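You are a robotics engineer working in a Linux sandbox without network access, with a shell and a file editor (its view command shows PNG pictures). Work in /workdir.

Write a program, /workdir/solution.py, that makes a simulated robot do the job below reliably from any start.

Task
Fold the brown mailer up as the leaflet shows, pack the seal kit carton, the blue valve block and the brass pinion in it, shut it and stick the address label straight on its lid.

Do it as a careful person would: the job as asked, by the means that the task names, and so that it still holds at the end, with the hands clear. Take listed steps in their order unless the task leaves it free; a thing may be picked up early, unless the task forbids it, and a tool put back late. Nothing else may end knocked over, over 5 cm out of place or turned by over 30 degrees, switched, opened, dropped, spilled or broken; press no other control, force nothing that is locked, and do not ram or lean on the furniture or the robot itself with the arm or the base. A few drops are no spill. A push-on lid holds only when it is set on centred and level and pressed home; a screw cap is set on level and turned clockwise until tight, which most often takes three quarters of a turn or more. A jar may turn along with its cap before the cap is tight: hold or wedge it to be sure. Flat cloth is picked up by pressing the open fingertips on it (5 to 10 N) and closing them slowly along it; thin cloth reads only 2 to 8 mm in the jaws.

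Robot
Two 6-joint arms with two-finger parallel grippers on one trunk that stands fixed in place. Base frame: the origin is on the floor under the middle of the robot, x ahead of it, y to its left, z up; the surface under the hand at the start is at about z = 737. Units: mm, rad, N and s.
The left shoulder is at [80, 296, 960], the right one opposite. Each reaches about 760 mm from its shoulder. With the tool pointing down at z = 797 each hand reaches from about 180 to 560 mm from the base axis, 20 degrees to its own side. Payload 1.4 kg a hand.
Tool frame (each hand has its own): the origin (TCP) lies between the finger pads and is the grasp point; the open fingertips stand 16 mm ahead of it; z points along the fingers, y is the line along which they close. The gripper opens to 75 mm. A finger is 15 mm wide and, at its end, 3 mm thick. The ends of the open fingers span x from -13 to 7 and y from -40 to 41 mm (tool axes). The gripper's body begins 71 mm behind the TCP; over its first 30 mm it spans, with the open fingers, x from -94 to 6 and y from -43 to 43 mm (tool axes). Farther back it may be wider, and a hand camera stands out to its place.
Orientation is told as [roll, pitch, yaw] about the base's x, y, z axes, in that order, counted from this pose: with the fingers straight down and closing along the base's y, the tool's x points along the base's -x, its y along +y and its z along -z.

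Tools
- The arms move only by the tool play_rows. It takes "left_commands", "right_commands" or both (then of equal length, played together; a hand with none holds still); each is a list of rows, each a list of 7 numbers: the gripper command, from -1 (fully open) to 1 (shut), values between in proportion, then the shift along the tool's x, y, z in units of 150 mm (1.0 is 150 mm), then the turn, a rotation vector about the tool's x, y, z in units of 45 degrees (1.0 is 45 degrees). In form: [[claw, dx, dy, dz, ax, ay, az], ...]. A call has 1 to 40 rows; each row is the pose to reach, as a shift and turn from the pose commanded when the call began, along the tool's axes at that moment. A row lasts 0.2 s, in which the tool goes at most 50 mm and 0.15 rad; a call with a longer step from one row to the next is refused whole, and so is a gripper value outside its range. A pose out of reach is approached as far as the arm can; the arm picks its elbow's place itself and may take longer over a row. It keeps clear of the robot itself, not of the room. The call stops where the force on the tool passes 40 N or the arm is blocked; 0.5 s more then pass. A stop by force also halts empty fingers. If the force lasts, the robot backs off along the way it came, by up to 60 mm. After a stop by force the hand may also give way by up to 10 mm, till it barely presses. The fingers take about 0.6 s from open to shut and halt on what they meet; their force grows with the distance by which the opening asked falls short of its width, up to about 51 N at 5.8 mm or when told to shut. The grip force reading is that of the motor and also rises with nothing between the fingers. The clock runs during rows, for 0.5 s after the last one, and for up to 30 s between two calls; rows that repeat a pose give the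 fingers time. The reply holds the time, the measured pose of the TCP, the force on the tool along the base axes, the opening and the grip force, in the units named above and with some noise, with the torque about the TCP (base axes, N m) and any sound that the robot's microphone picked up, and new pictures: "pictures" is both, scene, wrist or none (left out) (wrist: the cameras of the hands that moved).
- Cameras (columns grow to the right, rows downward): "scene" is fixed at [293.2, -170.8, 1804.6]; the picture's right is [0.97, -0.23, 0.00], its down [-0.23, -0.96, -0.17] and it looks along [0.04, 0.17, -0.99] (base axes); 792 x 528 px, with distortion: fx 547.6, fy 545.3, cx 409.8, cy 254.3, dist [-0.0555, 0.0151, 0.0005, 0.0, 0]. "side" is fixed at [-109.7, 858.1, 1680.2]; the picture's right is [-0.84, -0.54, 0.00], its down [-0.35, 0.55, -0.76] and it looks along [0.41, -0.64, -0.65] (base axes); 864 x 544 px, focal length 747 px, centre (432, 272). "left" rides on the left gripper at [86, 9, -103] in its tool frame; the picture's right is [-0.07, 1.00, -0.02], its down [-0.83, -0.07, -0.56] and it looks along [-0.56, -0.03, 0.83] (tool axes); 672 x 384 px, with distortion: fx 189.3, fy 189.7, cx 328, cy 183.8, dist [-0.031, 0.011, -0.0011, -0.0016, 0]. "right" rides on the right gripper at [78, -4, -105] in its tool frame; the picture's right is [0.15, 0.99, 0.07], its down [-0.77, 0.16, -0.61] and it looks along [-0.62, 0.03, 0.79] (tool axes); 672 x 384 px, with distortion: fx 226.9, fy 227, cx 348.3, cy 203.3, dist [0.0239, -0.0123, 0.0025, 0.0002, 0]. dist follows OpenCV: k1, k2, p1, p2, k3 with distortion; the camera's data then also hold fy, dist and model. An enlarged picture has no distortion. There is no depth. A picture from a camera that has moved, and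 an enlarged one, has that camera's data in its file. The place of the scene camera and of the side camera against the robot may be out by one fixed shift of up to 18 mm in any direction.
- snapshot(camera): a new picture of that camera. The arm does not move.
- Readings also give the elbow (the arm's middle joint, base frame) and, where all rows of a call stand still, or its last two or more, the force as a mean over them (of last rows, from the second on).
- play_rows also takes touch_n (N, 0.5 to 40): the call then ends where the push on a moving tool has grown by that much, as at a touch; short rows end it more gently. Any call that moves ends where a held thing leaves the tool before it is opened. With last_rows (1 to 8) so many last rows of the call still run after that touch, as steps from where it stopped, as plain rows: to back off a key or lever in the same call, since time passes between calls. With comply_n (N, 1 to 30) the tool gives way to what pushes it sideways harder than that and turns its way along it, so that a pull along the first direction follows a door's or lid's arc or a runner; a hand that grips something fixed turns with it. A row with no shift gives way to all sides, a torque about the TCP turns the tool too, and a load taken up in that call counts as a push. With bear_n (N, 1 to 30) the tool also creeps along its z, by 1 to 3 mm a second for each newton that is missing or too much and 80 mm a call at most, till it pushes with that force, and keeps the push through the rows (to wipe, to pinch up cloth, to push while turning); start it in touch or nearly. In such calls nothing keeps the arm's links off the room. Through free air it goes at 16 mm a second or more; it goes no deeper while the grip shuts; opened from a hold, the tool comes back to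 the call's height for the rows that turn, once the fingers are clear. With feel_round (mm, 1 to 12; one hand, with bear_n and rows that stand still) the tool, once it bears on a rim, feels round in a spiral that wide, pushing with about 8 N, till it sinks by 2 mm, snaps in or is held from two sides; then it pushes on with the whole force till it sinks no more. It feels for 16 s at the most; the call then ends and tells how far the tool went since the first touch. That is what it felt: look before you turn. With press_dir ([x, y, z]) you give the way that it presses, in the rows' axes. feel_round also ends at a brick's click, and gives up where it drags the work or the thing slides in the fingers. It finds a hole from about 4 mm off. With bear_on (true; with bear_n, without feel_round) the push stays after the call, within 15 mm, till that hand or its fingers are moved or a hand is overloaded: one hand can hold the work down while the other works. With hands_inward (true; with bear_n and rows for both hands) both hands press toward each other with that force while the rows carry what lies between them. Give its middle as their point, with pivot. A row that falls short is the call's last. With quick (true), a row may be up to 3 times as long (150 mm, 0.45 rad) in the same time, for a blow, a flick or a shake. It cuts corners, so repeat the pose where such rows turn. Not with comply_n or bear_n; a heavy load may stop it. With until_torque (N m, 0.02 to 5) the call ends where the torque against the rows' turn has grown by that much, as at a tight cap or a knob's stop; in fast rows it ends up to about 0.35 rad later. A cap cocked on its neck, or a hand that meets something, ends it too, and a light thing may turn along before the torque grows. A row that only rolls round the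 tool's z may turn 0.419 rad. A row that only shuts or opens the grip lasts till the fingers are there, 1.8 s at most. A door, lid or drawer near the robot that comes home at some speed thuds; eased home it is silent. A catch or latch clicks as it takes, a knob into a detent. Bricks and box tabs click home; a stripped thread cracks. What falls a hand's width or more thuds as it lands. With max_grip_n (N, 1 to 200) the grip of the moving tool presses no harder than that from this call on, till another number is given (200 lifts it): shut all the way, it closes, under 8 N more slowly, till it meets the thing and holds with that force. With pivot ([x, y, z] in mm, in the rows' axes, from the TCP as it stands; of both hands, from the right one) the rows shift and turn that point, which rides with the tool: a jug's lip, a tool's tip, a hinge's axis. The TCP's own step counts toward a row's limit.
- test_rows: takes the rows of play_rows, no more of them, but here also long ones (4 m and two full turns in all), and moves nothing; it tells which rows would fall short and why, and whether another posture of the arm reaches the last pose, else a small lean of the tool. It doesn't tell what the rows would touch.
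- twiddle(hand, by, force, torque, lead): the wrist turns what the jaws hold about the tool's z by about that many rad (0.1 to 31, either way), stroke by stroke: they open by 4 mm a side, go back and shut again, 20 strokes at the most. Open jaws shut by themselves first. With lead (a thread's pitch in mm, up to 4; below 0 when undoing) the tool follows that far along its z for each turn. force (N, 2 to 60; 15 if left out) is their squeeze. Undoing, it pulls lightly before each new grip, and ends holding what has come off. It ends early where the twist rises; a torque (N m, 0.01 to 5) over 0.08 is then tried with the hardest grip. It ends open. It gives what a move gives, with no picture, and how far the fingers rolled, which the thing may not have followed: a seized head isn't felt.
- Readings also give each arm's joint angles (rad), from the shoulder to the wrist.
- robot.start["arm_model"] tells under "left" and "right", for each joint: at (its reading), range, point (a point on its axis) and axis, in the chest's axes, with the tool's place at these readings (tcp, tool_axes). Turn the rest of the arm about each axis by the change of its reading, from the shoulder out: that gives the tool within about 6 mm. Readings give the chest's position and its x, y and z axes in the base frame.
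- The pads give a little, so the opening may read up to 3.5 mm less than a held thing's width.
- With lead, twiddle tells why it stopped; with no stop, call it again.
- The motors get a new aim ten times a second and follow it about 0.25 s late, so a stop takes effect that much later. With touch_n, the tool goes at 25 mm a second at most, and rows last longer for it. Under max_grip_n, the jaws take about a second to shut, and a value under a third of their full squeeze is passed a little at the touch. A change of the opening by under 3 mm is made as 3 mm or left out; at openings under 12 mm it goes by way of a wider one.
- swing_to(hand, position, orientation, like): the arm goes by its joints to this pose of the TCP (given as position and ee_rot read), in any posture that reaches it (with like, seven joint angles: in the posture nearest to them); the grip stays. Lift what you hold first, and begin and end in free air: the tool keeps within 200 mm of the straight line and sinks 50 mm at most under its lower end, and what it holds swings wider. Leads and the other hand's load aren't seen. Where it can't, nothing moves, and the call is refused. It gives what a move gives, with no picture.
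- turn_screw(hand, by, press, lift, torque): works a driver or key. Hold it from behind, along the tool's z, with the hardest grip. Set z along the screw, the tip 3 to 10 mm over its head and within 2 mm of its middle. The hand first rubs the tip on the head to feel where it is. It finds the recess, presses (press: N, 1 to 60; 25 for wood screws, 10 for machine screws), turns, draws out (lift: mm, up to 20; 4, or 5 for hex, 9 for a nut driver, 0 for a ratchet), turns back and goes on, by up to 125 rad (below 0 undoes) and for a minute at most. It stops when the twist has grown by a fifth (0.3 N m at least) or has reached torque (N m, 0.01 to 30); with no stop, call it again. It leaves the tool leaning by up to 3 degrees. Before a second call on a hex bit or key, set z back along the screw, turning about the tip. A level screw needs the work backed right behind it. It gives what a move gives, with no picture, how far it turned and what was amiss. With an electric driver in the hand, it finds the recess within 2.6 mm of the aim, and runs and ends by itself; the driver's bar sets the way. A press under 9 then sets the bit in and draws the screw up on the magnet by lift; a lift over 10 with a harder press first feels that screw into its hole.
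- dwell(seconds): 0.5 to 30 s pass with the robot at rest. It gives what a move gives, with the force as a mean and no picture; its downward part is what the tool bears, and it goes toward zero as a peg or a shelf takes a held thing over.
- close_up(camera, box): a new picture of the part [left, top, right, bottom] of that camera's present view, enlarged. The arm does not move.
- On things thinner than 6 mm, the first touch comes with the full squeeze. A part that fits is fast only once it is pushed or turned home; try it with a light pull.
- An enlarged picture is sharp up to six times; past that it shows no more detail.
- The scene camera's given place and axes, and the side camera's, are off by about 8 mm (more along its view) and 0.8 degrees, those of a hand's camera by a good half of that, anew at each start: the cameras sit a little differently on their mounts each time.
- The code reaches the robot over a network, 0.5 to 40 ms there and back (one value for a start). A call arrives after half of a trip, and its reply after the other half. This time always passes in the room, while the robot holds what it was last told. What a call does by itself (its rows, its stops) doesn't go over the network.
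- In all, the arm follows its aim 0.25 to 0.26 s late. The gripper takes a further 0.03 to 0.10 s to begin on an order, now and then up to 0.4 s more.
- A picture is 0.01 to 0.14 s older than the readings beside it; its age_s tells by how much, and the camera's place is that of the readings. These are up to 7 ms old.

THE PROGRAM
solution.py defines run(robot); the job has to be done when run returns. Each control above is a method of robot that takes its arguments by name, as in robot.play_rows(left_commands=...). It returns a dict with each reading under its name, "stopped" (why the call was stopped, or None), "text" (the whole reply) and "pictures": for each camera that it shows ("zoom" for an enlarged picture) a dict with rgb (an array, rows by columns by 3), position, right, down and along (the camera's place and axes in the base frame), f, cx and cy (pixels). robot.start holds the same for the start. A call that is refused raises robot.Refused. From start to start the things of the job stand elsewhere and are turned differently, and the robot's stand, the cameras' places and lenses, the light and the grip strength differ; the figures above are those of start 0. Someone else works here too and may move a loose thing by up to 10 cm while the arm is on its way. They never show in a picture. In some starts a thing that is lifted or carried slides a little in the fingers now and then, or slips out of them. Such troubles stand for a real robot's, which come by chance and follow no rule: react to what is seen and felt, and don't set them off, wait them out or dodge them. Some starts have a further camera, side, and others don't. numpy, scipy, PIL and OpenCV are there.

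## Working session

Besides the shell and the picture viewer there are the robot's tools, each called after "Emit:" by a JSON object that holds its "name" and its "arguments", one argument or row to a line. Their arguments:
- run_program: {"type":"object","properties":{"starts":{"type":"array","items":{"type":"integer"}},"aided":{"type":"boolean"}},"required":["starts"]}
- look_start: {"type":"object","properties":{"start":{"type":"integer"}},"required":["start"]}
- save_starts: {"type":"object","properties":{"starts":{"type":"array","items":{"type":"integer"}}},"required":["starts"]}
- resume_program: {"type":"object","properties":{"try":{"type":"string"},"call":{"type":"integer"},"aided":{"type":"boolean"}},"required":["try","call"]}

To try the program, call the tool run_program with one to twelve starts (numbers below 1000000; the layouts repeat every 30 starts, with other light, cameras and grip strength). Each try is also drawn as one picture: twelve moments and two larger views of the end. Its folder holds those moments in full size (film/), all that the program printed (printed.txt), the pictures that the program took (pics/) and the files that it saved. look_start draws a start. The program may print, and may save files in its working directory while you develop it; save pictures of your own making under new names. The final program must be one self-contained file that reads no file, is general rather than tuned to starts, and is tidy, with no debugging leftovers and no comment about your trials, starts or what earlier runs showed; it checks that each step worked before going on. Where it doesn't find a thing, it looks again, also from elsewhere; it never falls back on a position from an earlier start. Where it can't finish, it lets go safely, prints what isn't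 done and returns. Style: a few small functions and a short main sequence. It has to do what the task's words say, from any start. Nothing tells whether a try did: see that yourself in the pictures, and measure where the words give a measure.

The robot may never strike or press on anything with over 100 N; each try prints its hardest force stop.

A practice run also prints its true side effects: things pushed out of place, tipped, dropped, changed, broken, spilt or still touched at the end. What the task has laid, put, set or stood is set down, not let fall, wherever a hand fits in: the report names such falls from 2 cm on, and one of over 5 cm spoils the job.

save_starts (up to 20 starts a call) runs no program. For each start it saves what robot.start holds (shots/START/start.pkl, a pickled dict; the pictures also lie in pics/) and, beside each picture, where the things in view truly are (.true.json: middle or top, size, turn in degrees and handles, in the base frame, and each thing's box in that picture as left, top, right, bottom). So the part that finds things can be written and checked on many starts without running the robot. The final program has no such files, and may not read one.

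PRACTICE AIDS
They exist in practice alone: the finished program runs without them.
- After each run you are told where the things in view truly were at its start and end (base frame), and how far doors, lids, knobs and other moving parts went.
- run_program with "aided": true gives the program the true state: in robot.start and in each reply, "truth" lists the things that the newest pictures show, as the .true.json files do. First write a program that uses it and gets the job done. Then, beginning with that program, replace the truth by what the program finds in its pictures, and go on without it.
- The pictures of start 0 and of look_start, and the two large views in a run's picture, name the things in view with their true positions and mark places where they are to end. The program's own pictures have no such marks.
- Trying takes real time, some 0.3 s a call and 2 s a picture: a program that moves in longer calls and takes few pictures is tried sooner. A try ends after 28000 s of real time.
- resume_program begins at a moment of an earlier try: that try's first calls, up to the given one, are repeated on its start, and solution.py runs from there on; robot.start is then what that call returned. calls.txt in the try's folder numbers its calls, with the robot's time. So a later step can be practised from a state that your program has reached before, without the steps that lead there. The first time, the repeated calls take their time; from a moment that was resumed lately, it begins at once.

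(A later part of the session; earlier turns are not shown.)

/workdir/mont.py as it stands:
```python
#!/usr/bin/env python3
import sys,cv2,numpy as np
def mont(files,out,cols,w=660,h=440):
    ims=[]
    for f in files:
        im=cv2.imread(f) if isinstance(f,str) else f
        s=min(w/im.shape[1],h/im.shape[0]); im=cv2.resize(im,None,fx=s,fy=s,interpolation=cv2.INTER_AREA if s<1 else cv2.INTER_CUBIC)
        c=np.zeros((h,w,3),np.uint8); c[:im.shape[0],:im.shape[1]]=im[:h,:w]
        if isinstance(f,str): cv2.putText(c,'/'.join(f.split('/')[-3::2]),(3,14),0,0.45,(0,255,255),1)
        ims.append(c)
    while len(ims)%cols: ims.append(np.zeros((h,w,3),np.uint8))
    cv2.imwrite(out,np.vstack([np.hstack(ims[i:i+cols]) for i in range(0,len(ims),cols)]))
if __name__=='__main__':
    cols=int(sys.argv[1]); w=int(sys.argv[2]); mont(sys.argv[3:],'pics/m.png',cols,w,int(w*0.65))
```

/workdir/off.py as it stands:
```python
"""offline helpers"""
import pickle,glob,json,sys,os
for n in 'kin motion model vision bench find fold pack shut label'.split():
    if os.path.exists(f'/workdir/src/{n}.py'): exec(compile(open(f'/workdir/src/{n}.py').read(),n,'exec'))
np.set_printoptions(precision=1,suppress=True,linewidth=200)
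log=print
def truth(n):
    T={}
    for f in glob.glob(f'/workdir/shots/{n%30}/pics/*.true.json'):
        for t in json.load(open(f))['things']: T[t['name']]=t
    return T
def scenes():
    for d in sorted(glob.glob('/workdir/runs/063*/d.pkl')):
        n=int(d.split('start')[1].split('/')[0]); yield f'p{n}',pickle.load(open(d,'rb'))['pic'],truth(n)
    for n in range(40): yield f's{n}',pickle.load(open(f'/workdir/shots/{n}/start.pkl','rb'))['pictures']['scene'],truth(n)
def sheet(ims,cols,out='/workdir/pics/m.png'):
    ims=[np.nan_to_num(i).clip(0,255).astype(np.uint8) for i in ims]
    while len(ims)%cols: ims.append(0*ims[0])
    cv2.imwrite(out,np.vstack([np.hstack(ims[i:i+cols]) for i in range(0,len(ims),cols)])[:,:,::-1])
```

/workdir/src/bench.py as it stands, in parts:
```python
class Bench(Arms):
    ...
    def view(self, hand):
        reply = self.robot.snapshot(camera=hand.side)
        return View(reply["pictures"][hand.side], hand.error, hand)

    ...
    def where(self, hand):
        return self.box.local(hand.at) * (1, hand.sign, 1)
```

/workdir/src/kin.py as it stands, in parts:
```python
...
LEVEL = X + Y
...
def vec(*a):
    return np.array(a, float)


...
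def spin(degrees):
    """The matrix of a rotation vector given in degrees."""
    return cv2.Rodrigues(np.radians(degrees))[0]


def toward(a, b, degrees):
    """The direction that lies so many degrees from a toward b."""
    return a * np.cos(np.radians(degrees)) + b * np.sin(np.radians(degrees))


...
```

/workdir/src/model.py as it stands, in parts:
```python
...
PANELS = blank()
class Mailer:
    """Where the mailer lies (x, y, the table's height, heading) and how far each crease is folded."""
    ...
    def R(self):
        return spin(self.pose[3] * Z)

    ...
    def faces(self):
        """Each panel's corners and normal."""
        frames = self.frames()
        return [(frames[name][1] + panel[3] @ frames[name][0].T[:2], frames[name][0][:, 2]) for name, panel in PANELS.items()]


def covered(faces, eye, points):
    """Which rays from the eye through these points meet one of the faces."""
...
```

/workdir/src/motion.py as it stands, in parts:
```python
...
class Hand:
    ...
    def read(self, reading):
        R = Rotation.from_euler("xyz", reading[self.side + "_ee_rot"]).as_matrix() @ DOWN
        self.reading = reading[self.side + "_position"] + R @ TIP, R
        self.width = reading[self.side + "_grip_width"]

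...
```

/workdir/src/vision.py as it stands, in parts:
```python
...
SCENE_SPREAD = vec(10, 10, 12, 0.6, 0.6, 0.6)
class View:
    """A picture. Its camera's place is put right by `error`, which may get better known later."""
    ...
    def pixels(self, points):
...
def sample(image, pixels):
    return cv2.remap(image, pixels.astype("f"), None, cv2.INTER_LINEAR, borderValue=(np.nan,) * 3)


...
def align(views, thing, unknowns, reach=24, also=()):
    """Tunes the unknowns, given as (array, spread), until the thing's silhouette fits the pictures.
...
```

View /workdir/pics/m.png

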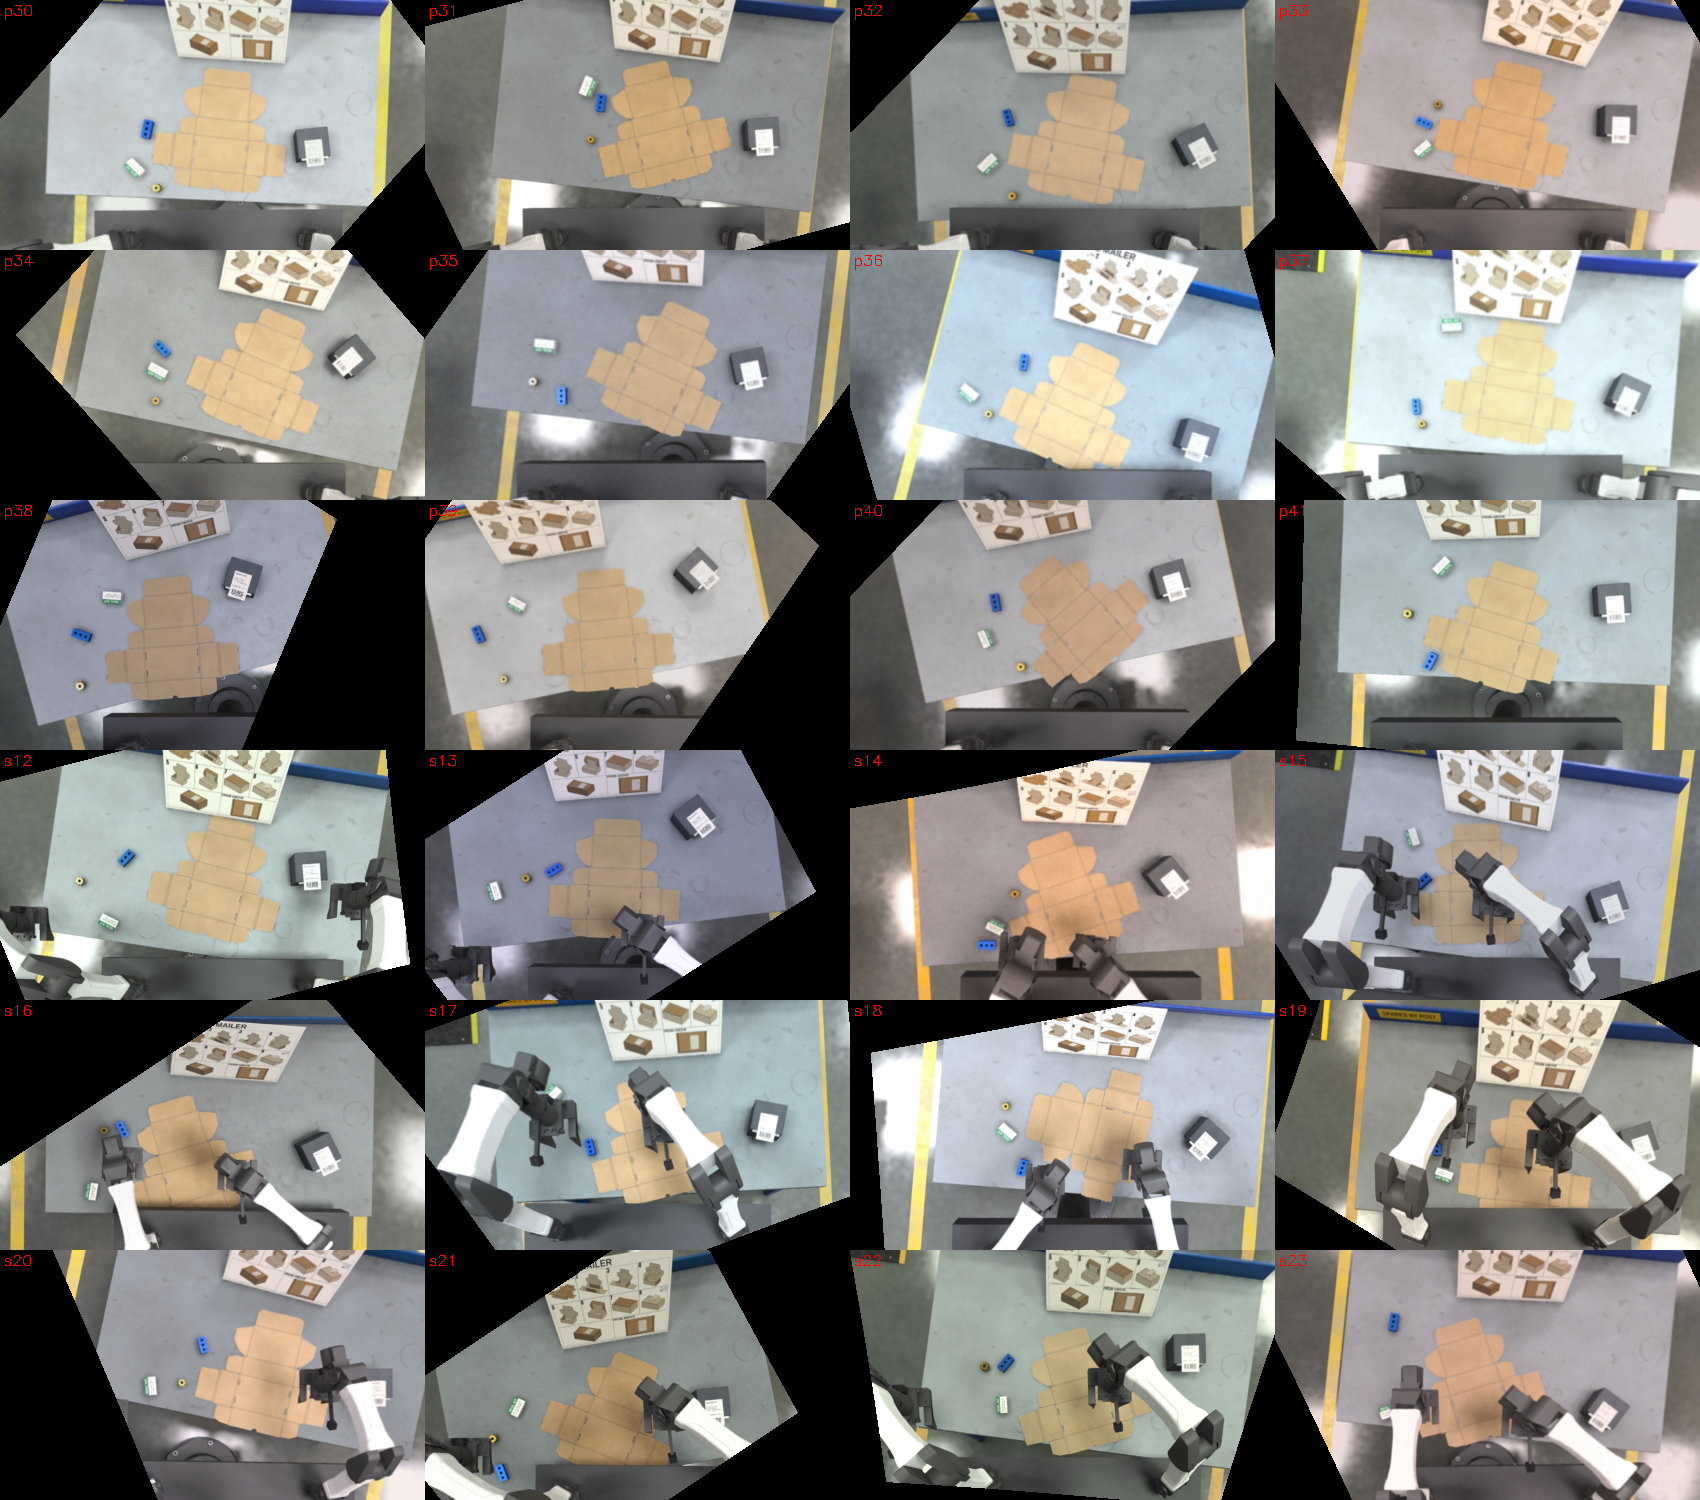

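```bash
cd /workdir && rm pics/m.png && python3 - <<'E'
exec(open('/workdir/off.py').read())
rows={k:[] for k in ('seal kit carton','blue valve block','brass pinion','address label')}
for n in range(40):
    s=pickle.load(open(f'shots/{n}/start.pkl','rb')); T=truth(n)
    for k in rows:
        cam='right' if 'label' in k else 'left'; pic=s['pictures'][cam]; v=View(pic,np.zeros(6)); c=vec(*T[k]['centre']); u=v.pixels(c)
        if 60<u[0]<610 and 40<u[1]<200:
            r=(130 if 'label' in k else 70); G=c+np.moveaxis(np.mgrid[r:-r:160j,r:-r:160j,0:1][...,0],0,-1)
            rows[k].append((np.linalg.norm(c-pic['position']),sample(pic['rgb'].astype('f'),v.pixels(G))))
ims=[]
for k in rows:
    l=[i for d,i in sorted(rows[k],key=lambda a:a[0])[:10]]; ims+=l+[0*l[0]]*(10-len(l))
    for n,pic,T in list(scenes())[:10]:
        v=View(pic,np.zeros(6)); c=vec(*T[k]['centre']); r=(130 if 'label' in k else 70); G=c+np.moveaxis(np.mgrid[r:-r:160j,r:-r:160j,0:1][...,0],0,-1)
        ims.append(sample(pic['rgb'].astype('f'),v.pixels(G)))
sheet(ims,10)
E
```

```text
(no output)
```

View /workdir/pics/m.png

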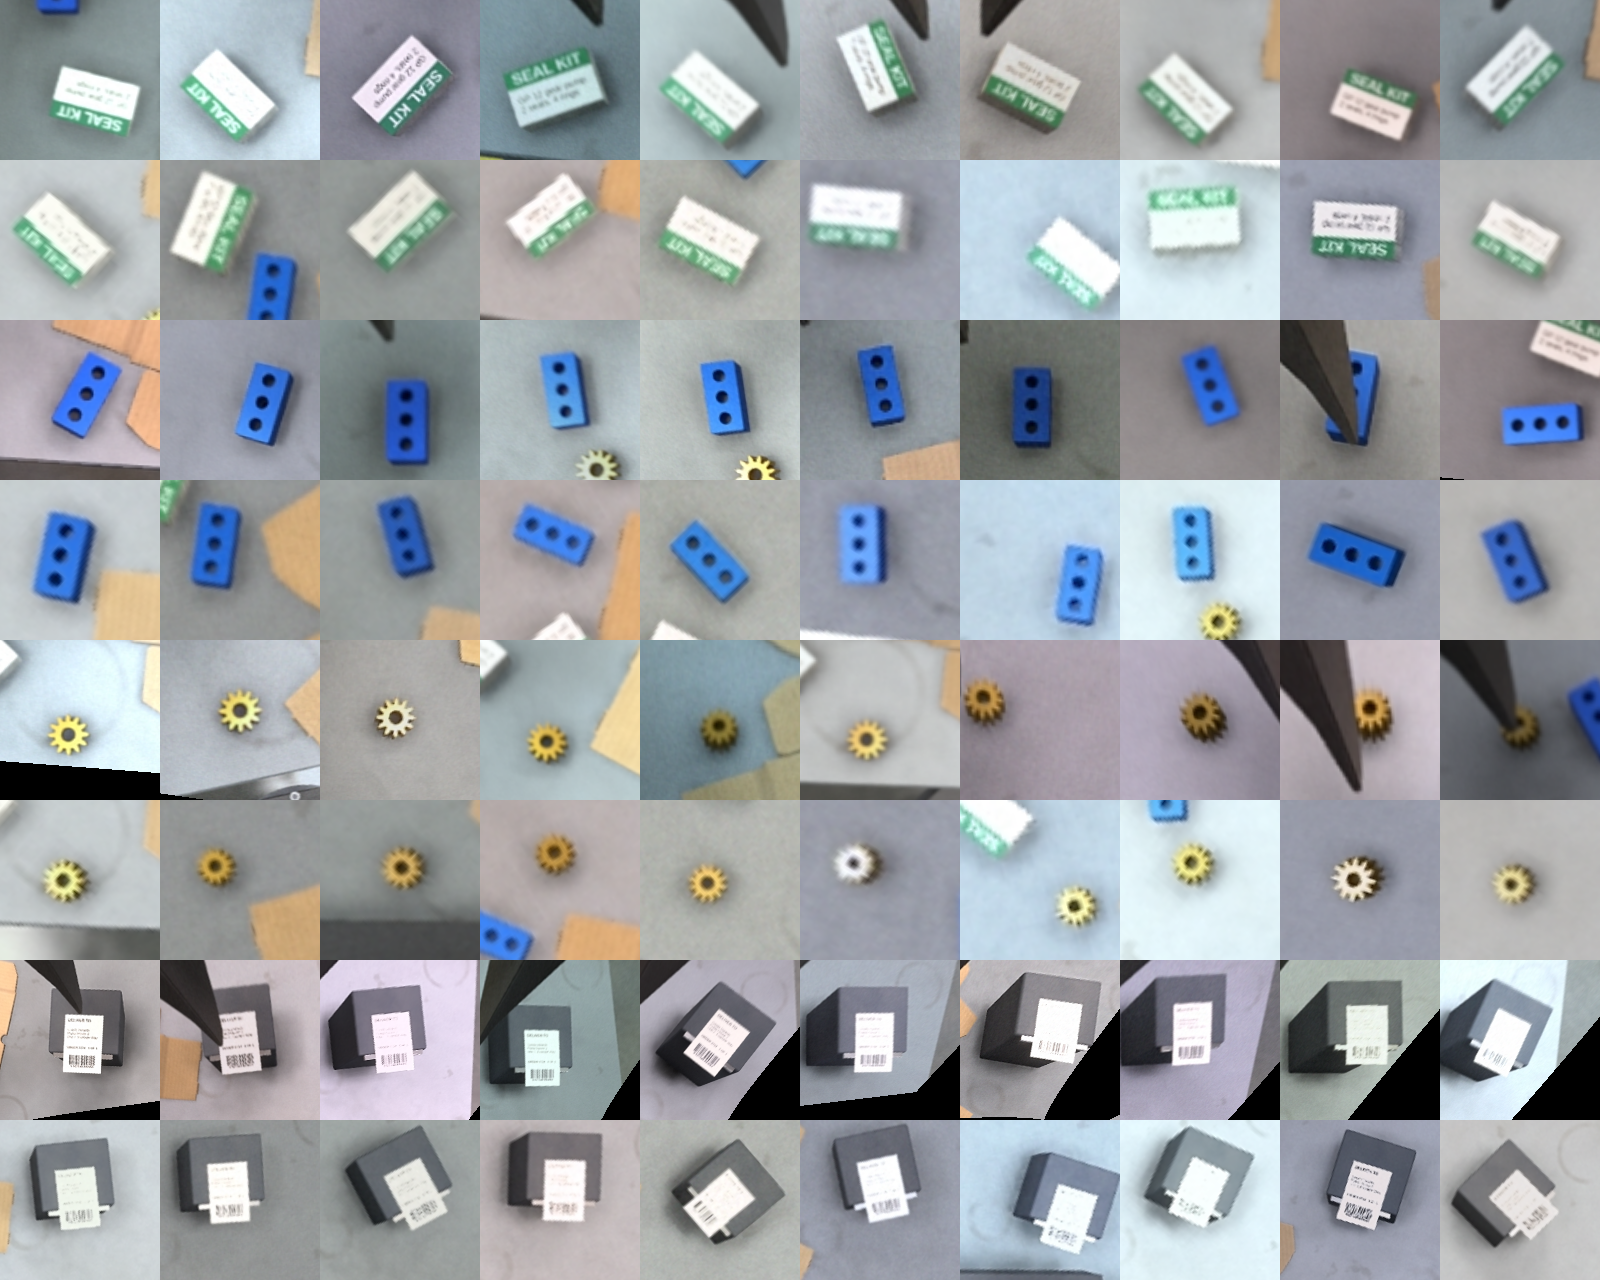

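```bash
cd /workdir && cat > t.py <<'E'
exec(open('/workdir/off.py').read())
import time
def oblong(x0,x1,y0,y1): return vec((x0,y0),(x1,y0),(x1,y1),(x0,y1))
def disc(r): return r*np.array([toward(X,Y,a)[:2] for a in range(0,360,20)])
PATTERNS={'brown mailer':(3,8,[(p[3],(190,155,110)) for p in PANELS.values()]),
 'seal kit carton':(16,2,[(oblong(-35,35,-23,23),(195,195,190)),(oblong(-35,35,6,23),(85,150,105))]),
 'blue valve block':(8,2,[(oblong(-34,34,-17,17),(30,85,170))]),
 'brass pinion':(8,2,[(disc(18),(135,110,65))]),
 'address label':(75,4,[(oblong(-24,94,-60,60),(75,75,75)),(oblong(-48,48,-32,32),(200,200,195))])}
MIX=np.array([[.25,.25,.25],[1,0,-1],[-1,2,-1]]).T
def features(rgb,table):
    f=np.nan_to_num(np.log((rgb+15)/(table+15)))@MIX
    size=np.linalg.norm(f,axis=-1,keepdims=True)
    return (np.dstack([f,size])/np.hypot(size,0.3)).astype('f')
def spot(view,name,middle,half):
    h,step,shapes=PATTERNS[name]
    grid=middle+np.moveaxis(np.mgrid[-half[0]:half[0]:step,-half[1]:half[1]:step,h:h+1][...,0],0,-1)
    rgb=sample(view.rgb,view.pixels(grid)); brown=sample(view.brown,view.pixels(grid))
    seen=features(rgb,np.nanmedian(rgb[brown<np.nanpercentile(brown,20)+.15],axis=0))
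    r=int(max(np.linalg.norm(o,axis=1).max() for o,_ in shapes)/step)+6; best=[]
    for a in np.linspace(0,360,2*r,endpoint=False):
        im=np.full((2*r+1,2*r+1,3),150,np.uint8)
        for o,c in shapes: cv2.fillPoly(im,[np.int32(((o@spin(a*Z)[:2,:2].T)[:,::-1]/step+r)*16)],c,shift=4)
        t=features(im*1.,150); mask=ndimage.binary_dilation(t[...,3]>0,iterations=5).astype('f')
        best.append(1-cv2.matchTemplate(seen,t,cv2.TM_SQDIFF,mask=mask)/(t**2).sum())
    best=np.array(best); return best.max(0),best.argmax(0)*180/r,grid[r:-r,r:-r]
def one(a):
    n,pic,T=a; v=View(pic,np.zeros(6)); s=n
    for k in PATTERNS:
        sc,hd,g=spot(v,k,vec(470,50,740),(750,800) if 'mailer' in k else (420,750)); d=np.linalg.norm((g-T[k]['centre'])[...,:2],axis=-1)
        i=np.where(d<60,sc,-9).argmax(); s+=f" | {sc.flat[i]:.2f} {sc[np.linalg.norm(g-g.reshape(-1,3)[i],axis=-1)>60].max():5.2f} d{d.flat[i]:3.0f} a{(hd.flat[i]-T[k]['yaw']+45)%90-45:3.0f}"
    return s
if __name__=='__main__':
  from multiprocessing import Pool
  t=time.time()
  with Pool(2) as P: print('\n'.join(P.map(one,list(scenes())[:30])))
  print(time.time()-t)
E
python3 t.py
```

```text
p30 | 0.86  0.73 d 11 a -2 | 0.79  0.32 d 15 a -3 | 0.60  0.29 d 15 a-23 | 0.69  0.45 d 10 a-13 | 0.68  0.35 d  5 a  5
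p31 | 0.90  0.73 d 21 a  1 | 0.58  0.26 d 22 a  2 | 0.72  0.38 d 22 a  2 | 0.85  0.51 d 23 a -3 | 0.49  0.36 d 23 a  7
p32 | 0.59  0.51 d 20 a  1 | 0.65  0.25 d 13 a -2 | 0.77  0.37 d 21 a  6 | 0.68  0.43 d 11 a -1 | 0.58  0.37 d 25 a -2
p33 | 0.81  0.69 d 23 a -2 | 0.78  0.27 d 19 a  2 | 0.84  0.27 d 21 a -2 | 0.82  0.41 d 21 a-23 | 0.58  0.34 d 11 a  1
p34 | 0.91  0.74 d  4 a -0 | 0.71  0.25 d 12 a  0 | 0.79  0.32 d  9 a -1 | 0.83  0.41 d 11 a-28 | 0.60  0.35 d  4 a  1
p35 | 0.85  0.73 d 19 a  2 | 0.58  0.25 d 30 a -1 | 0.67  0.28 d 26 a  6 | 0.45  0.50 d 16 a -4 | 0.67  0.39 d 23 a -1
p36 | 0.53  0.45 d 48 a -2 | 0.67  0.26 d 39 a -3 | 0.84  0.44 d 43 a  1 | 0.82  0.40 d 41 a 13 | 0.55  0.36 d 54 a  2
p37 | 0.60  0.52 d 15 a -1 | 0.65  0.26 d 15 a -4 | 0.86  0.33 d 13 a  3 | 0.80  0.52 d 13 a  0 | 0.51  0.37 d  9 a  8
p38 | 0.85  0.73 d  8 a -0 | 0.74  0.31 d  5 a  4 | 0.65  0.27 d 12 a  2 | 0.51  0.48 d  4 a-43 | 0.74  0.30 d  8 a  1
p39 | 0.84  0.72 d  7 a -2 | 0.74  0.27 d  4 a  0 | 0.69  0.30 d  4 a -1 | 0.76  0.49 d  3 a 16 | 0.66  0.42 d 10 a -1
p40 | 0.79  0.65 d 21 a -1 | 0.80  0.30 d 22 a -2 | 0.72  0.29 d 25 a -3 | 0.74  0.46 d 21 a 40 | 0.60  0.31 d 17 a  5
p41 | 0.82  0.71 d  9 a -2 | 0.73  0.28 d 10 a  3 | 0.70  0.26 d 13 a -1 | 0.60  0.46 d 15 a-23 | 0.61  0.35 d  9 a  1
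s0 | 0.89  0.73 d 21 a -2 | 0.18  0.29 d 29 a  3 | 0.61  0.26 d 21 a  6 | 0.56  0.43 d 16 a 41 | 0.48  0.34 d 14 a  5
s1 | 0.71  0.65 d 18 a  1 | 0.59  0.28 d 18 a  2 | 0.78  0.33 d 18 a  2 | 0.76  0.42 d 17 a -3 | 0.44  0.34 d 24 a  1
s2 | 0.48  0.43 d  9 a  1 | 0.60  0.32 d  9 a -2 | 0.83  0.33 d  8 a  6 | 0.65  0.36 d  9 a 35 | 0.53  0.35 d 10 a -2
s3 | 0.68  0.61 d 23 a -2 | 0.75  0.25 d 20 a  2 | 0.86  0.33 d 23 a -2 | 0.85  0.45 d 23 a-23 | 0.56  0.37 d 17 a  1
s4 | 0.85  0.71 d 13 a -0 | 0.76  0.36 d 12 a  0 | 0.76  0.36 d 12 a -1 | 0.84  0.49 d  9 a 26 | 0.62  0.35 d 17 a -5
s5 | 0.75  0.65 d 24 a -1 | 0.72  0.29 d 28 a -1 | 0.76  0.28 d 25 a -1 | 0.66  0.43 d 24 a 32 | 0.66  0.34 d 17 a -1
s6 | 0.65  0.57 d  4 a -2 | 0.78  0.28 d 10 a -3 | 0.82  0.34 d  9 a  1 | 0.81  0.46 d  9 a-41 | 0.42  0.32 d  3 a  2
s7 | 0.43  0.37 d 22 a -1 | 0.71  0.28 d 18 a -4 | 0.37  0.34 d 19 a 39 | 0.47  0.50 d 20 a 36 | 0.62  0.35 d 20 a  2
s8 | 0.71  0.64 d 29 a -0 | 0.64  0.32 d 33 a -3 | 0.56  0.37 d 41 a  2 | 0.28  0.43 d 59 a-31 | 0.51  0.27 d 27 a  1
s9 | 0.63  0.58 d 23 a  2 | 0.68  0.26 d 26 a  0 | 0.73  0.36 d 28 a -1 | 0.41  0.36 d 30 a 16 | 0.53  0.38 d 16 a  4
s10 | 0.74  0.65 d 26 a -1 | -0.71  0.30 d 60 a 19 | 0.68  0.25 d 28 a -3 | 0.65  0.47 d 24 a-14 | 0.59  0.33 d 20 a  5
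s11 | 0.62  0.57 d 17 a  2 | 0.66  0.30 d 28 a  3 | 0.64  0.29 d 23 a -1 | 0.39  0.48 d 31 a-11 | 0.50  0.36 d 24 a  7
s12 | 0.90  0.75 d 17 a -1 | 0.57  0.28 d 24 a -2 | 0.75  0.32 d 24 a -0 | 0.70  0.43 d 20 a-32 | 0.52  0.36 d 15 a  0
s13 | 0.79  0.71 d  6 a  2 | 0.66  0.26 d 14 a -4 | 0.80  0.27 d 12 a  1 | 0.73  0.47 d 12 a  3 | 0.63  0.35 d 13 a  4
s14 | 0.74  0.64 d 30 a -0 | 0.38  0.33 d 23 a -9 | 0.57  0.29 d 28 a -4 | 0.72  0.50 d 27 a 27 | 0.53  0.38 d 20 a  6
s15 | 0.42  0.36 d  4 a -1 | 0.79  0.28 d  2 a  2 | 0.50  0.31 d  8 a 25 | -0.24  0.47 d 58 a-22 | 0.57  0.30 d 11 a  3
s16 | 0.53  0.48 d 21 a -2 | 0.50  0.35 d 25 a  2 | 0.71  0.29 d 26 a  1 | 0.25  0.48 d 28 a -2 | 0.42  0.42 d 18 a  0
s17 | 0.52  0.43 d 29 a  1 | 0.37  0.29 d 54 a  1 | 0.69  0.26 d 21 a -7 | 0.23  0.42 d 58 a-31 | 0.48  0.34 d 25 a  0
178.0757782459259
```

Emit:
{"name": "save_starts", "arguments": {
  "starts": [42,43,44,45,46,47,48,49,50,51,52,53,54,55,56,57,58,59,79,81]
}}

```text
shots/42: start.pkl, pics/000_scene.true.json, pics/000_right.true.json, pics/000_left.true.json, pics/000_side.true.json
shots/43: start.pkl, pics/000_scene.true.json, pics/000_right.true.json, pics/000_left.true.json, pics/000_side.true.json
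shots/44: start.pkl, pics/000_scene.true.json, pics/000_right.true.json, pics/000_left.true.json, pics/000_side.true.json
shots/45: start.pkl, pics/000_scene.true.json, pics/000_right.true.json, pics/000_left.true.json, pics/000_side.true.json
shots/46: start.pkl, pics/000_scene.true.json, pics/000_right.true.json, pics/000_left.true.json, pics/000_side.true.json
shots/47: start.pkl, pics/000_scene.true.json, pics/000_right.true.json, pics/000_left.true.json, pics/000_side.true.json
shots/48: start.pkl, pics/000_scene.true.json, pics/000_right.true.json, pics/000_left.true.json, pics/000_side.true.json
shots/49: start.pkl, pics/000_scene.true.json, pics/000_right.true.json, pics/000_left.true.json, pics/000_side.true.json
shots/50: start.pkl, pics/000_scene.true.json, pics/000_right.true.json, pics/000_left.true.json, pics/000_side.true.json
shots/51: start.pkl, pics/000_scene.true.json, pics/000_right.true.json, pics/000_left.true.json, pics/000_side.true.json
shots/52: start.pkl, pics/000_scene.true.json, pics/000_right.true.json, pics/000_left.true.json, pics/000_side.true.json
shots/53: start.pkl, pics/000_scene.true.json, pics/000_right.true.json, pics/000_left.true.json, pics/000_side.true.json
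shots/54: start.pkl, pics/000_scene.true.json, pics/000_right.true.json, pics/000_left.true.json, pics/000_side.true.json
shots/55: start.pkl, pics/000_scene.true.json, pics/000_right.true.json, pics/000_left.true.json, pics/000_side.true.json
shots/56: start.pkl, pics/000_scene.true.json, pics/000_right.true.json, pics/000_left.true.json, pics/000_side.true.json
shots/57: start.pkl, pics/000_scene.true.json, pics/000_right.true.json, pics/000_left.true.json, pics/000_side.true.json
shots/58: start.pkl, pics/000_scene.true.json, pics/000_right.true.json, pics/000_left.true.json, pics/000_side.true.json
shots/59: start.pkl, pics/000_scene.true.json, pics/000_right.true.json, pics/000_left.true.json, pics/000_side.true.json
shots/79: start.pkl, pics/000_scene.true.json, pics/000_right.true.json, pics/000_left.true.json, pics/000_side.true.json
shots/81: start.pkl, pics/000_scene.true.json, pics/000_right.true.json, pics/000_left.true.json, pics/000_side.true.json
```

```bash
cd /workdir && ./mont.py 3 600 shots/7/pics/000_right.png shots/19/pics/000_right.png shots/21/pics/000_right.png $(ls shots/{7,37,19,21,16}/pics/000_side.png 2>/dev/null | head -3)
```

```text
(no output)
```

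View /workdir/pics/m.png

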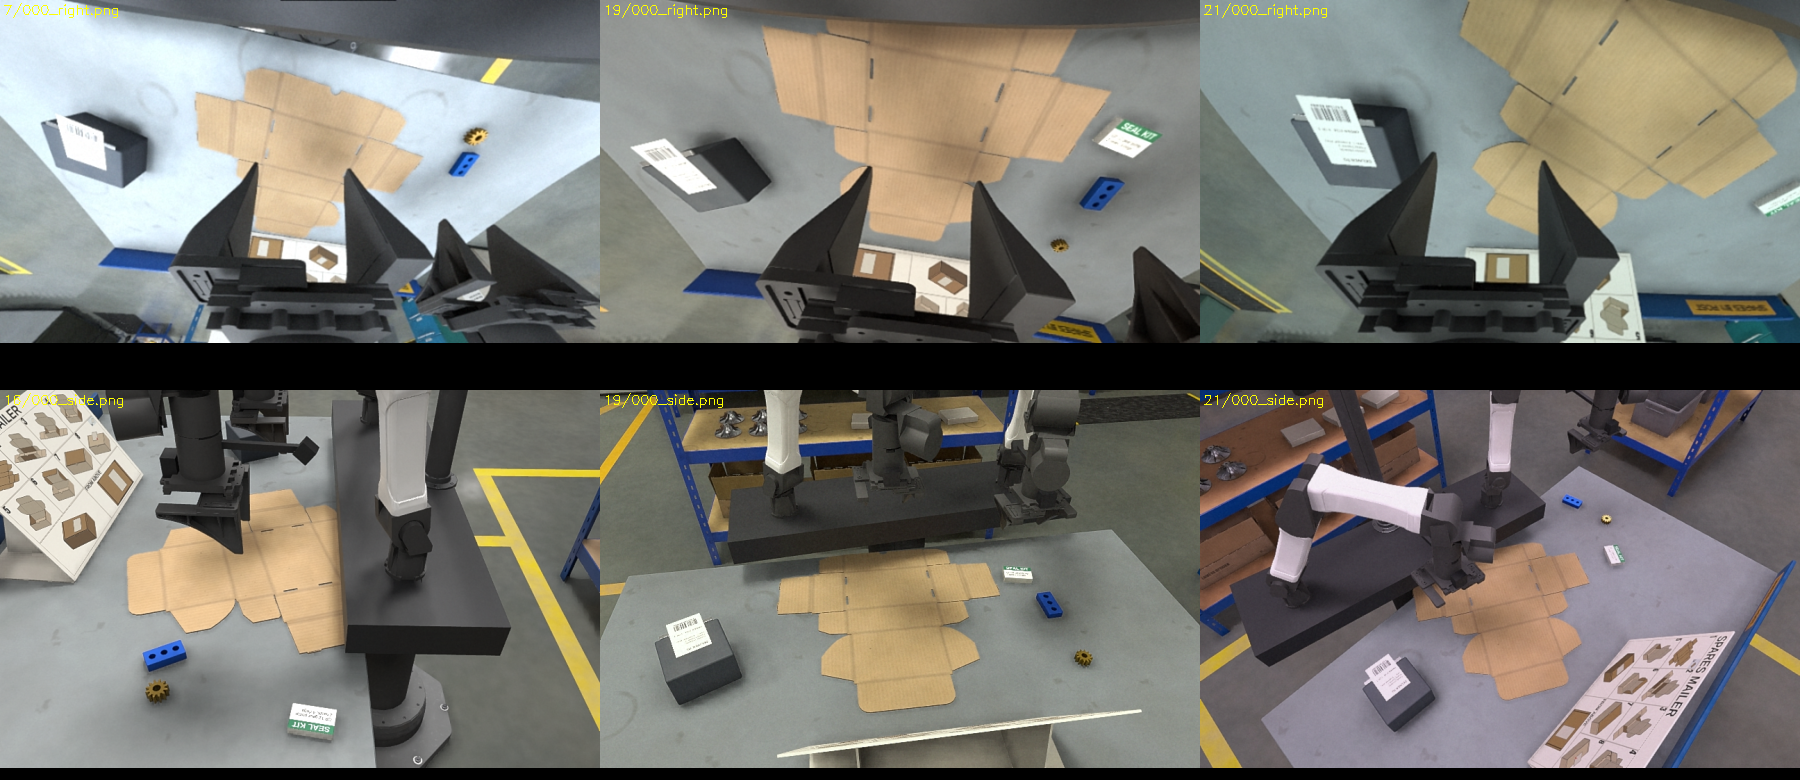

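```bash
cd /workdir && cat >> src/vision.py <<'E'


def oblong(x0, x1, y0, y1):
    return vec((x0, y0), (x1, y0), (x1, y1), (x0, y1))


def disc(radius):
    return radius * np.array([toward(X, Y, a)[:2] for a in range(0, 360, 20)])


# How the things look from above on a mid-grey table: height, mm for each pixel, coloured outlines.
PATTERNS = {
    "mailer": (3, 8, [(panel[3], (190, 155, 110)) for panel in PANELS.values()]),
    "label": (75, 4, [(oblong(-24, 94, -60, 60), (70, 70, 70)), (oblong(-48, 48, -32, 32), (185, 185, 182))]),
    "carton": (16, 2.5, [(oblong(-35, 35, -23, 23), (190, 190, 185)), (oblong(-35, 35, 6, 23), (85, 150, 105))]),
    "block": (8, 2.5, [(oblong(-35, 35, -18, 18), (30, 85, 170))]),
    "pinion": (8, 2.5, [(disc(18), (130, 110, 75))])}


def ground(middle, length, width, step):
    """A level grid of points around `middle`."""
    return middle + np.moveaxis(np.mgrid[-length / 2:length / 2:step, -width / 2:width / 2:step, :1][..., 0], 0, -1)


def table_colour(view, grid):
    pixels = view.pixels(grid)
    brown = sample(view.brown, pixels)
    return np.nanmedian(sample(view.rgb, pixels)[brown < np.nanpercentile(brown, 20) + 0.15], axis=0)


def contrast(rgb, table):
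    """How colours differ from the table's: lighter, warmer, greener, and in all. Great differences level off at 1."""
    shades = np.nan_to_num(np.log((rgb + 15) / (table + 15)), nan=-1) @ vec((0.3, 0.3, 0.3), (1, 0, -1), (-1, 2, -1)).T
    size = np.linalg.norm(shades, axis=-1, keepdims=True)
    return (np.dstack([shades, size]) / np.hypot(size, 0.3)).astype("f")


def spot(view, name, middle, length, width):
    """Seeks a thing on a part of the table. Returns how well it matches (1 at best), its place and its heading."""
    height, coarse, shapes = PATTERNS[name]
    radius = max(np.linalg.norm(outline, axis=1).max() for outline, _ in shapes) + 6 * coarse
    table, heading = table_colour(view, ground(middle, length, width, 5)), 0
    for step, turns in (coarse, range(0, 360, 12)), (coarse / 2.5, range(-8, 9)):
        grid, r = ground(middle + height * Z, length, width, step), int(radius / step)
        seen, found = contrast(sample(view.rgb, view.pixels(grid)), table), []
        for angle in heading + np.array([0] if name == "pinion" else turns):
            drawn = np.full((2 * r + 1, 2 * r + 1, 3), 150.0)
            for outline, colour in shapes:
                cv2.fillPoly(drawn, [np.int32((outline @ spin(angle * Z)[1::-1, :2].T / step + r) * 16)], colour, shift=4)
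            pattern = contrast(drawn, 150)
            near = ndimage.distance_transform_edt(pattern[..., 3] == 0) * step < 5.5 * coarse
            match = (2 * cv2.matchTemplate(seen, pattern, cv2.TM_CCORR)
                     - cv2.matchTemplate((seen ** 2).sum(2), near.astype("f"), cv2.TM_CCORR)) / (pattern ** 2).sum()
            found.append((match.max(), grid[r:-r, r:-r].reshape(-1, 3)[match.argmax()] - height * Z, angle))
        score, middle, heading = max(found, key=lambda f: f[0])
        length = width = 2 * radius + 6 * coarse
    return score, middle, (heading + 180) % 360 - 180
E
sed -i 's/for n in range(40): yield/for n in sorted(map(int,os.listdir("\/workdir\/shots"))): yield/' off.py
cat > t.py <<'E'
exec(open('/workdir/off.py').read())
import time
NAMES=dict(mailer='brown mailer',label='address label',carton='seal kit carton',block='blue valve block',pinion='brass pinion')
def one(a):
    n,pic,T=a; err=np.zeros(6); v=View(pic,err); s=n; m=T['brown mailer']; z=m['foot_top_z'][0]
    for k in PATTERNS:
        sc,p,h=spot(v,k,vec(450,50,z),*((1300,1500) if k=='mailer' else (900,1500)))
        d=(p-T[NAMES[k]]['centre'])*LEVEL
        s+=f" | {sc:.2f} d{np.linalg.norm(d):3.0f}"+(f" a{(h-T[NAMES[k]]['yaw']+45)%90-45:3.0f}" if k!='pinion' else '')
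        if k=='mailer':
            err[:3]-=d; s+=' n%d'%align([v],Mailer(*m['centre'][:2],z,m['yaw']+90),[(err,SCENE_SPREAD)],12)
    return s,n,err
if __name__=='__main__':
  from multiprocessing import Pool
  t=time.time()
  with Pool(2) as P: R=P.map(one,list(scenes()))
  print('\n'.join(r[0] for r in R[:12]+R[52:])); pickle.dump({r[1]:r[2] for r in R},open('errs.pkl','wb'))
  print(time.time()-t)
E
python3 t.py
```

```text
p30 | 0.93 d  9 a  0 n467 | 0.68 d  1 a  3 | 0.71 d  3 a  0 | 0.60 d  3 a -3 | 0.56 d  3
p31 | 0.90 d 22 a  0 n468 | 0.43 d  5 a  2 | 0.44 d  2 a  3 | 0.70 d  2 a -1 | 0.79 d  2
p32 | 0.81 d 18 a  0 n468 | 0.54 d  3 a -1 | 0.58 d  4 a  1 | 0.81 d  3 a  0 | 0.49 d  4
p33 | 0.88 d 23 a  0 n467 | 0.56 d  3 a  1 | 0.69 d  2 a -2 | 0.85 d  1 a  1 | 0.75 d  2
p34 | 0.90 d  8 a -1 n468 | 0.49 d  2 a  3 | 0.64 d  2 a  0 | 0.80 d  1 a -1 | 0.78 d  2
p35 | 0.84 d 23 a  1 n443 | 0.66 d  1 a  2 | 0.53 d  1 a -1 | 0.70 d  2 a -1 | 0.35 d 17
p36 | 0.50 d 43 a -1 n428 | 0.52 d  2 a  0 | 0.64 d  1 a  1 | 0.86 d  1 a -2 | 0.77 d  2
p37 | 0.86 d 12 a  0 n464 | 0.50 d  2 a  2 | 0.53 d  4 a -3 | 0.85 d  1 a  1 | 0.72 d  1
p38 | 0.82 d  9 a  1 n427 | 0.71 d  3 a -1 | 0.67 d  0 a -1 | 0.63 d  3 a -2 | 0.35 d  8
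p39 | 0.82 d  6 a -1 n411 | 0.60 d  1 a  2 | 0.70 d  3 a -1 | 0.67 d  1 a -1 | 0.68 d  3
p40 | 0.80 d 23 a -1 n417 | 0.53 d  4 a  2 | 0.76 d  4 a  0 | 0.74 d  1 a  0 | 0.61 d  2
p41 | 0.79 d  6 a  0 n371 | 0.58 d  2 a  2 | 0.67 d  0 a  0 | 0.75 d  2 a  2 | 0.48 d  2
s42 | 0.85 d 20 a  0 n440 | 0.47 d  3 a  1 | 0.23 d808 a-25 | 0.22 d744 a 43 | 0.48 d  4
s43 | 0.74 d 14 a  1 n383 | 0.61 d  4 a  3 | 0.47 d 12 a  0 | 0.80 d  1 a -2 | 0.42 d  2
s44 | 0.89 d 32 a  0 n466 | 0.51 d  3 a  2 | 0.29 d747 a-13 | 0.70 d  1 a  0 | 0.63 d  2
s45 | 0.58 d  8 a  0 n336 | 0.47 d  2 a  2 | 0.74 d  1 a -1 | 0.31 d 18 a-43 | 0.22 d125
s46 | 0.53 d 31 a  3 n284 | 0.39 d  5 a  2 | 0.33 d  2 a  1 | 0.62 d  2 a  1 | 0.33 d1091
s47 | 0.47 d 25 a  2 n241 | 0.39 d  5 a  1 | 0.63 d  2 a  1 | 0.64 d  1 a  2 | 0.64 d  2
s48 | 0.87 d 21 a  0 n448 | 0.44 d  4 a  0 | 0.67 d  2 a -1 | 0.46 d  3 a  1 | 0.74 d  4
s49 | 0.41 d 10 a  0 n231 | 0.52 d  4 a  0 | 0.23 d911 a-32 | 0.18 d804 a 19 | 0.79 d  5
s50 | 0.52 d 28 a -3 n332 | 0.54 d  5 a -2 | 0.67 d  3 a -1 | 0.84 d  2 a  2 | 0.41 d  2
s51 | 0.50 d 15 a  0 n291 | 0.72 d  2 a  0 | 0.65 d  2 a  0 | 0.54 d  2 a  1 | 0.19 d  3
s52 | 0.61 d 16 a  0 n392 | 0.38 d  2 a  2 | 0.56 d  2 a  1 | 0.78 d  2 a  2 | 0.55 d  2
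s53 | 0.76 d 13 a  0 n369 | 0.30 d 10 a 37 | 0.27 d698 a-25 | 0.69 d  3 a  1 | 0.46 d  2
s54 | 0.75 d  8 a  0 n383 | 0.45 d  4 a  3 | 0.24 d1035 a 42 | 0.62 d  1 a  0 | 0.23 d463
s55 | 0.82 d 13 a  1 n450 | 0.34 d139 a -4 | 0.37 d  5 a  5 | 0.73 d  1 a  1 | 0.46 d  8
s56 | 0.71 d 13 a  1 n395 | 0.69 d  2 a  2 | 0.62 d  2 a -2 | 0.71 d  1 a  2 | 0.31 d113
s57 | 0.62 d 48 a  0 n337 | 0.56 d  2 a  0 | 0.52 d  4 a  0 | 0.62 d  3 a  1 | 0.68 d  3
s58 | 0.70 d 10 a  0 n406 | 0.45 d  2 a  0 | 0.24 d990 a-35 | 0.54 d  2 a -3 | 0.42 d  2
s59 | 0.51 d 20 a  1 n280 | 0.40 d  2 a  2 | 0.25 d831 a 32 | 0.49 d 14 a  1 | 0.21 d443
s79 | 0.45 d 47 a  5 n183 | 0.51 d  5 a  0 | 0.23 d702 a 12 | 0.23 d179 a-25 | 0.58 d  3
s81 | 0.50 d 33 a  1 n297 | 0.55 d  4 a  0 | 0.56 d  2 a  0 | 0.25 d 28 a 31 | 0.30 d  6
116.9413571357727
```

```bash
cd /workdir && cat > t.py <<'E'
exec(open('/workdir/off.py').read())
E=pickle.load(open('errs.pkl','rb')); M={}; ims=[]
for n,pic,T in scenes():
    v=View(pic,E[n]); z=T['brown mailer']['foot_top_z'][0]; grid=ground(vec(500,50,z),900,1500,5)
    rgb=sample(v.rgb,v.pixels(grid)); ok=~np.isnan(rgb[...,0])
    x,y,_=np.moveaxis(grid/500,-1,0); terms=np.dstack([x*0+1,x,y,x*x,x*y,y*y]); table=table_colour(v,grid)
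    for lim in .5,.4,.35:
        bare=contrast(rgb,table)[...,3]<lim
        table=terms@np.linalg.lstsq(terms[bare],rgb[bare],rcond=None)[0]
    bare=ndimage.median_filter(bare,5)
    m=T['brown mailer']; card=covered(Mailer(*m['centre'][:2],z,m['yaw']+90).faces(),vec(400,0,1e4),grid.reshape(-1,3)).reshape(bare.shape)
    top=bare|ndimage.binary_dilation(card,iterations=2)
    for k in 'seal kit carton','blue valve block','brass pinion': top|=np.linalg.norm(grid-T[k]['centre'],axis=-1)<55
    core=ndimage.label(ndimage.distance_transform_edt(np.pad(top,1))[1:-1,1:-1]>10)[0]; core=core==np.median(core[card&(core>0)])
    top=ndimage.distance_transform_edt(~core)<=10
    M.setdefault(int(n[1:])%30,[]).append(top)
    if n[0]=='p' or int(n[1:])in(42,43,44,46,48,49,51,54):
        im=np.nan_to_num(rgb); im[top&~ndimage.binary_erosion(top)]=(255,0,0); ims.append(im[::-1,::-1])
sheet(ims,5); pickle.dump({k:np.any(v,0) for k,v in M.items()},open('tops.pkl','wb'))
E
python3 t.py 2>&1 | tail -5
```

```text
(no output)
```

View /workdir/pics/m.png

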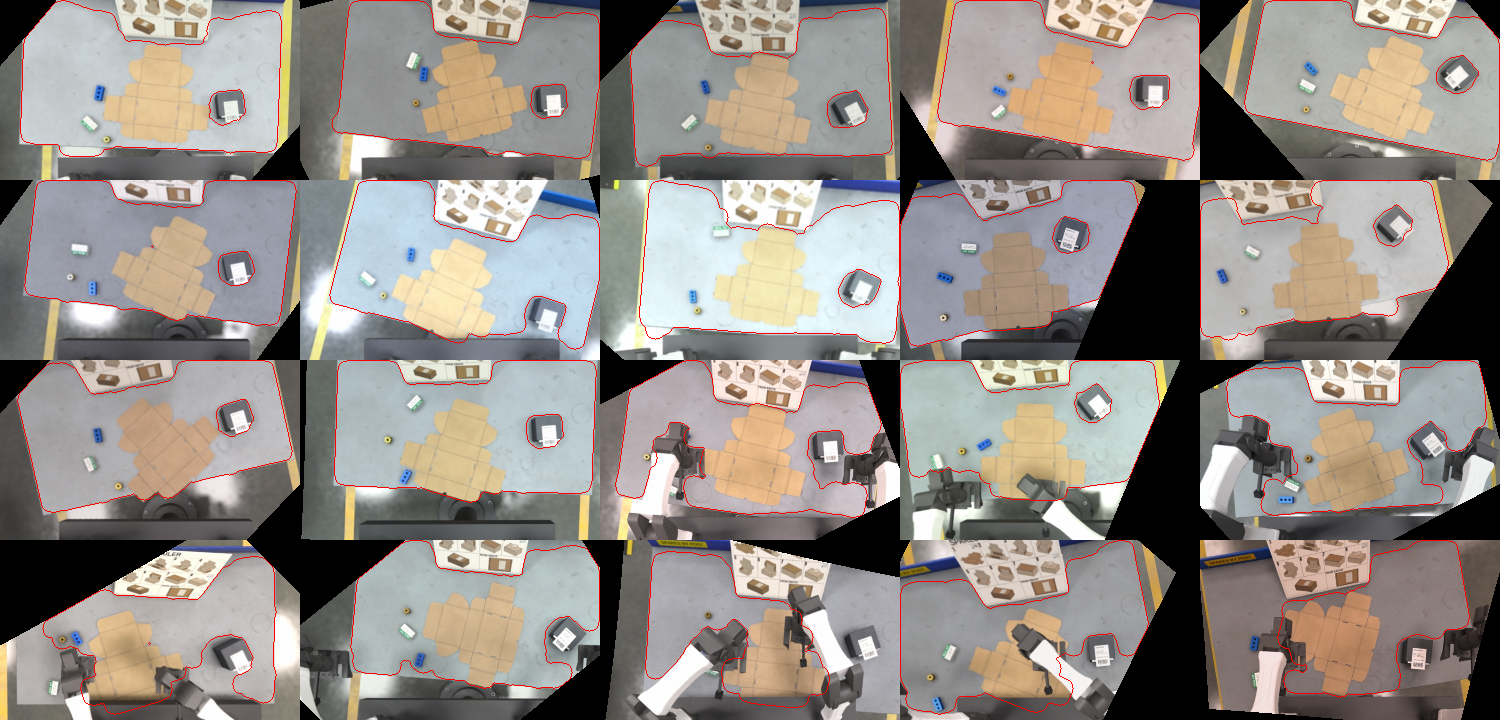

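```bash
cd /workdir && sed -i 's/world(P\[(P\[:,1\]<-100)\])/world(np.r_[[[0,0]],P[(P[:,1]<-100)]])/' feas2.py && python3 feas2.py front+bend+earsL+earsR bearR+bearL+back+rollL+tabL rollR+tabR
```

```text
 0 |  15 [370  10 -15] |  18 [350  20  -5] |  36 [410 140  -5]
 1 |  19 [380 -10 -10] |  20 [340 -40   0] |  36 [410 140  -5]
 2 |   2 [340   0 -15] leaf earsR:r:fold_front_ear:626/B bend:l:lift_edge:565/B |   9 [320  10   0] |  36 [410 140  -5]
 3 |  23 [390   0 -10] |  20 [340 -40   0] |  36 [410 140  -5]
 4 |  29 [410 -40 -10] |  20 [340 -40   0] |  36 [410 140  -5]
 5 |  26 [400 -20 -10] |  20 [340 -40   0] |  36 [410 140  -5]
 6 |   8 [350  40 -15] |  15 [330  40   0] |  36 [410 140  -5]
 7 |  11 [360 -20 -15] |  16 [340 -30   0] |  36 [410 140  -5]
 8 |   0 [410 160   5] bend:r:hold_down:551/F front:l:raise_front:588/B bend:r:lift_edge:566/F |   3 [320 100   5] |  36 [410 140  -5]
 9 |  15 [410  70  -5] |  17 [340  10   0] |  36 [410 140  -5]
10 |  29 [410 -40 -10] |  20 [340 -40   0] |  36 [410 140  -5]
11 |  29 [410 -40 -10] |  20 [340 -40   0] |  36 [410 140  -5]
12 |  12 [360  20 -15] |  16 [340  20   0] |  36 [410 140  -5]
13 |  16 [400  60  -5] |  18 [340   0   0] |  36 [410 140  -5]
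14 |  13 [360   0 -15] |  18 [350  20  -5] |  36 [410 140  -5]
15 |   7 [350  40 -15] |  15 [330  40   0] |  36 [410 140  -5]
16 |  -5 [330  50 -15] leaf earsR:r:fold_front_ear:626/B bend:l:lift_edge:565/B |   5 [320  40   0] |  36 [410 140  -5]
17 |   3 [370 120  -5] earsR:l:let_go:557/6 front:l:raise_front:588/B leaf |  10 [330  70   0] |  36 [410 140  -5]
18 |  25 [400 -20 -10] |  20 [340 -40   0] |  36 [410 140  -5]
19 |  -5 [330  90 -15] leaf earsR:r:fold_front_ear:626/B earsR:l:let_go:557/6 |   5 [310 -10   0] |  36 [410 140  -5]
20 |  29 [410 -40 -10] |  20 [340 -40   0] |  36 [410 140  -5]
21 |  -7 [330  80 -15] leaf flap earsR:r:fold_front_ear:626/B |  -2 [300 110   0] bearL:l:hold_down:551/6 bearR:l:let_go:557/6 tabL:r:press_tabs:696/B |  18 [360 220   5]
22 |  15 [370   0 -15] |  20 [340 -40   0] |  36 [410 140  -5]
23 |  23 [410  20  -5] |  18 [350  10  -5] |  36 [410 140  -5]
24 |   3 [340  70 -15] earsR:l:let_go:557/6 earsR:r:fold_front_ear:626/B bend:l:lift_edge:565/B |   9 [330  80   0] |  29 [400 170   5]
25 |  13 [410 -40 -15] |  16 [350   0   0] |  36 [410 140  -5]
26 |  20 [410  40  -5] |  20 [340 -40   0] |  36 [410 140  -5]
27 |  19 [380  10 -10] |  20 [340 -40   0] |  36 [410 140  -5]
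28 |  11 [360  20 -15] |  16 [340  20   0] |  36 [410 140  -5]
29 |  19 [380   0 -10] |  20 [340 -40   0] |  36 [410 140  -5]
```

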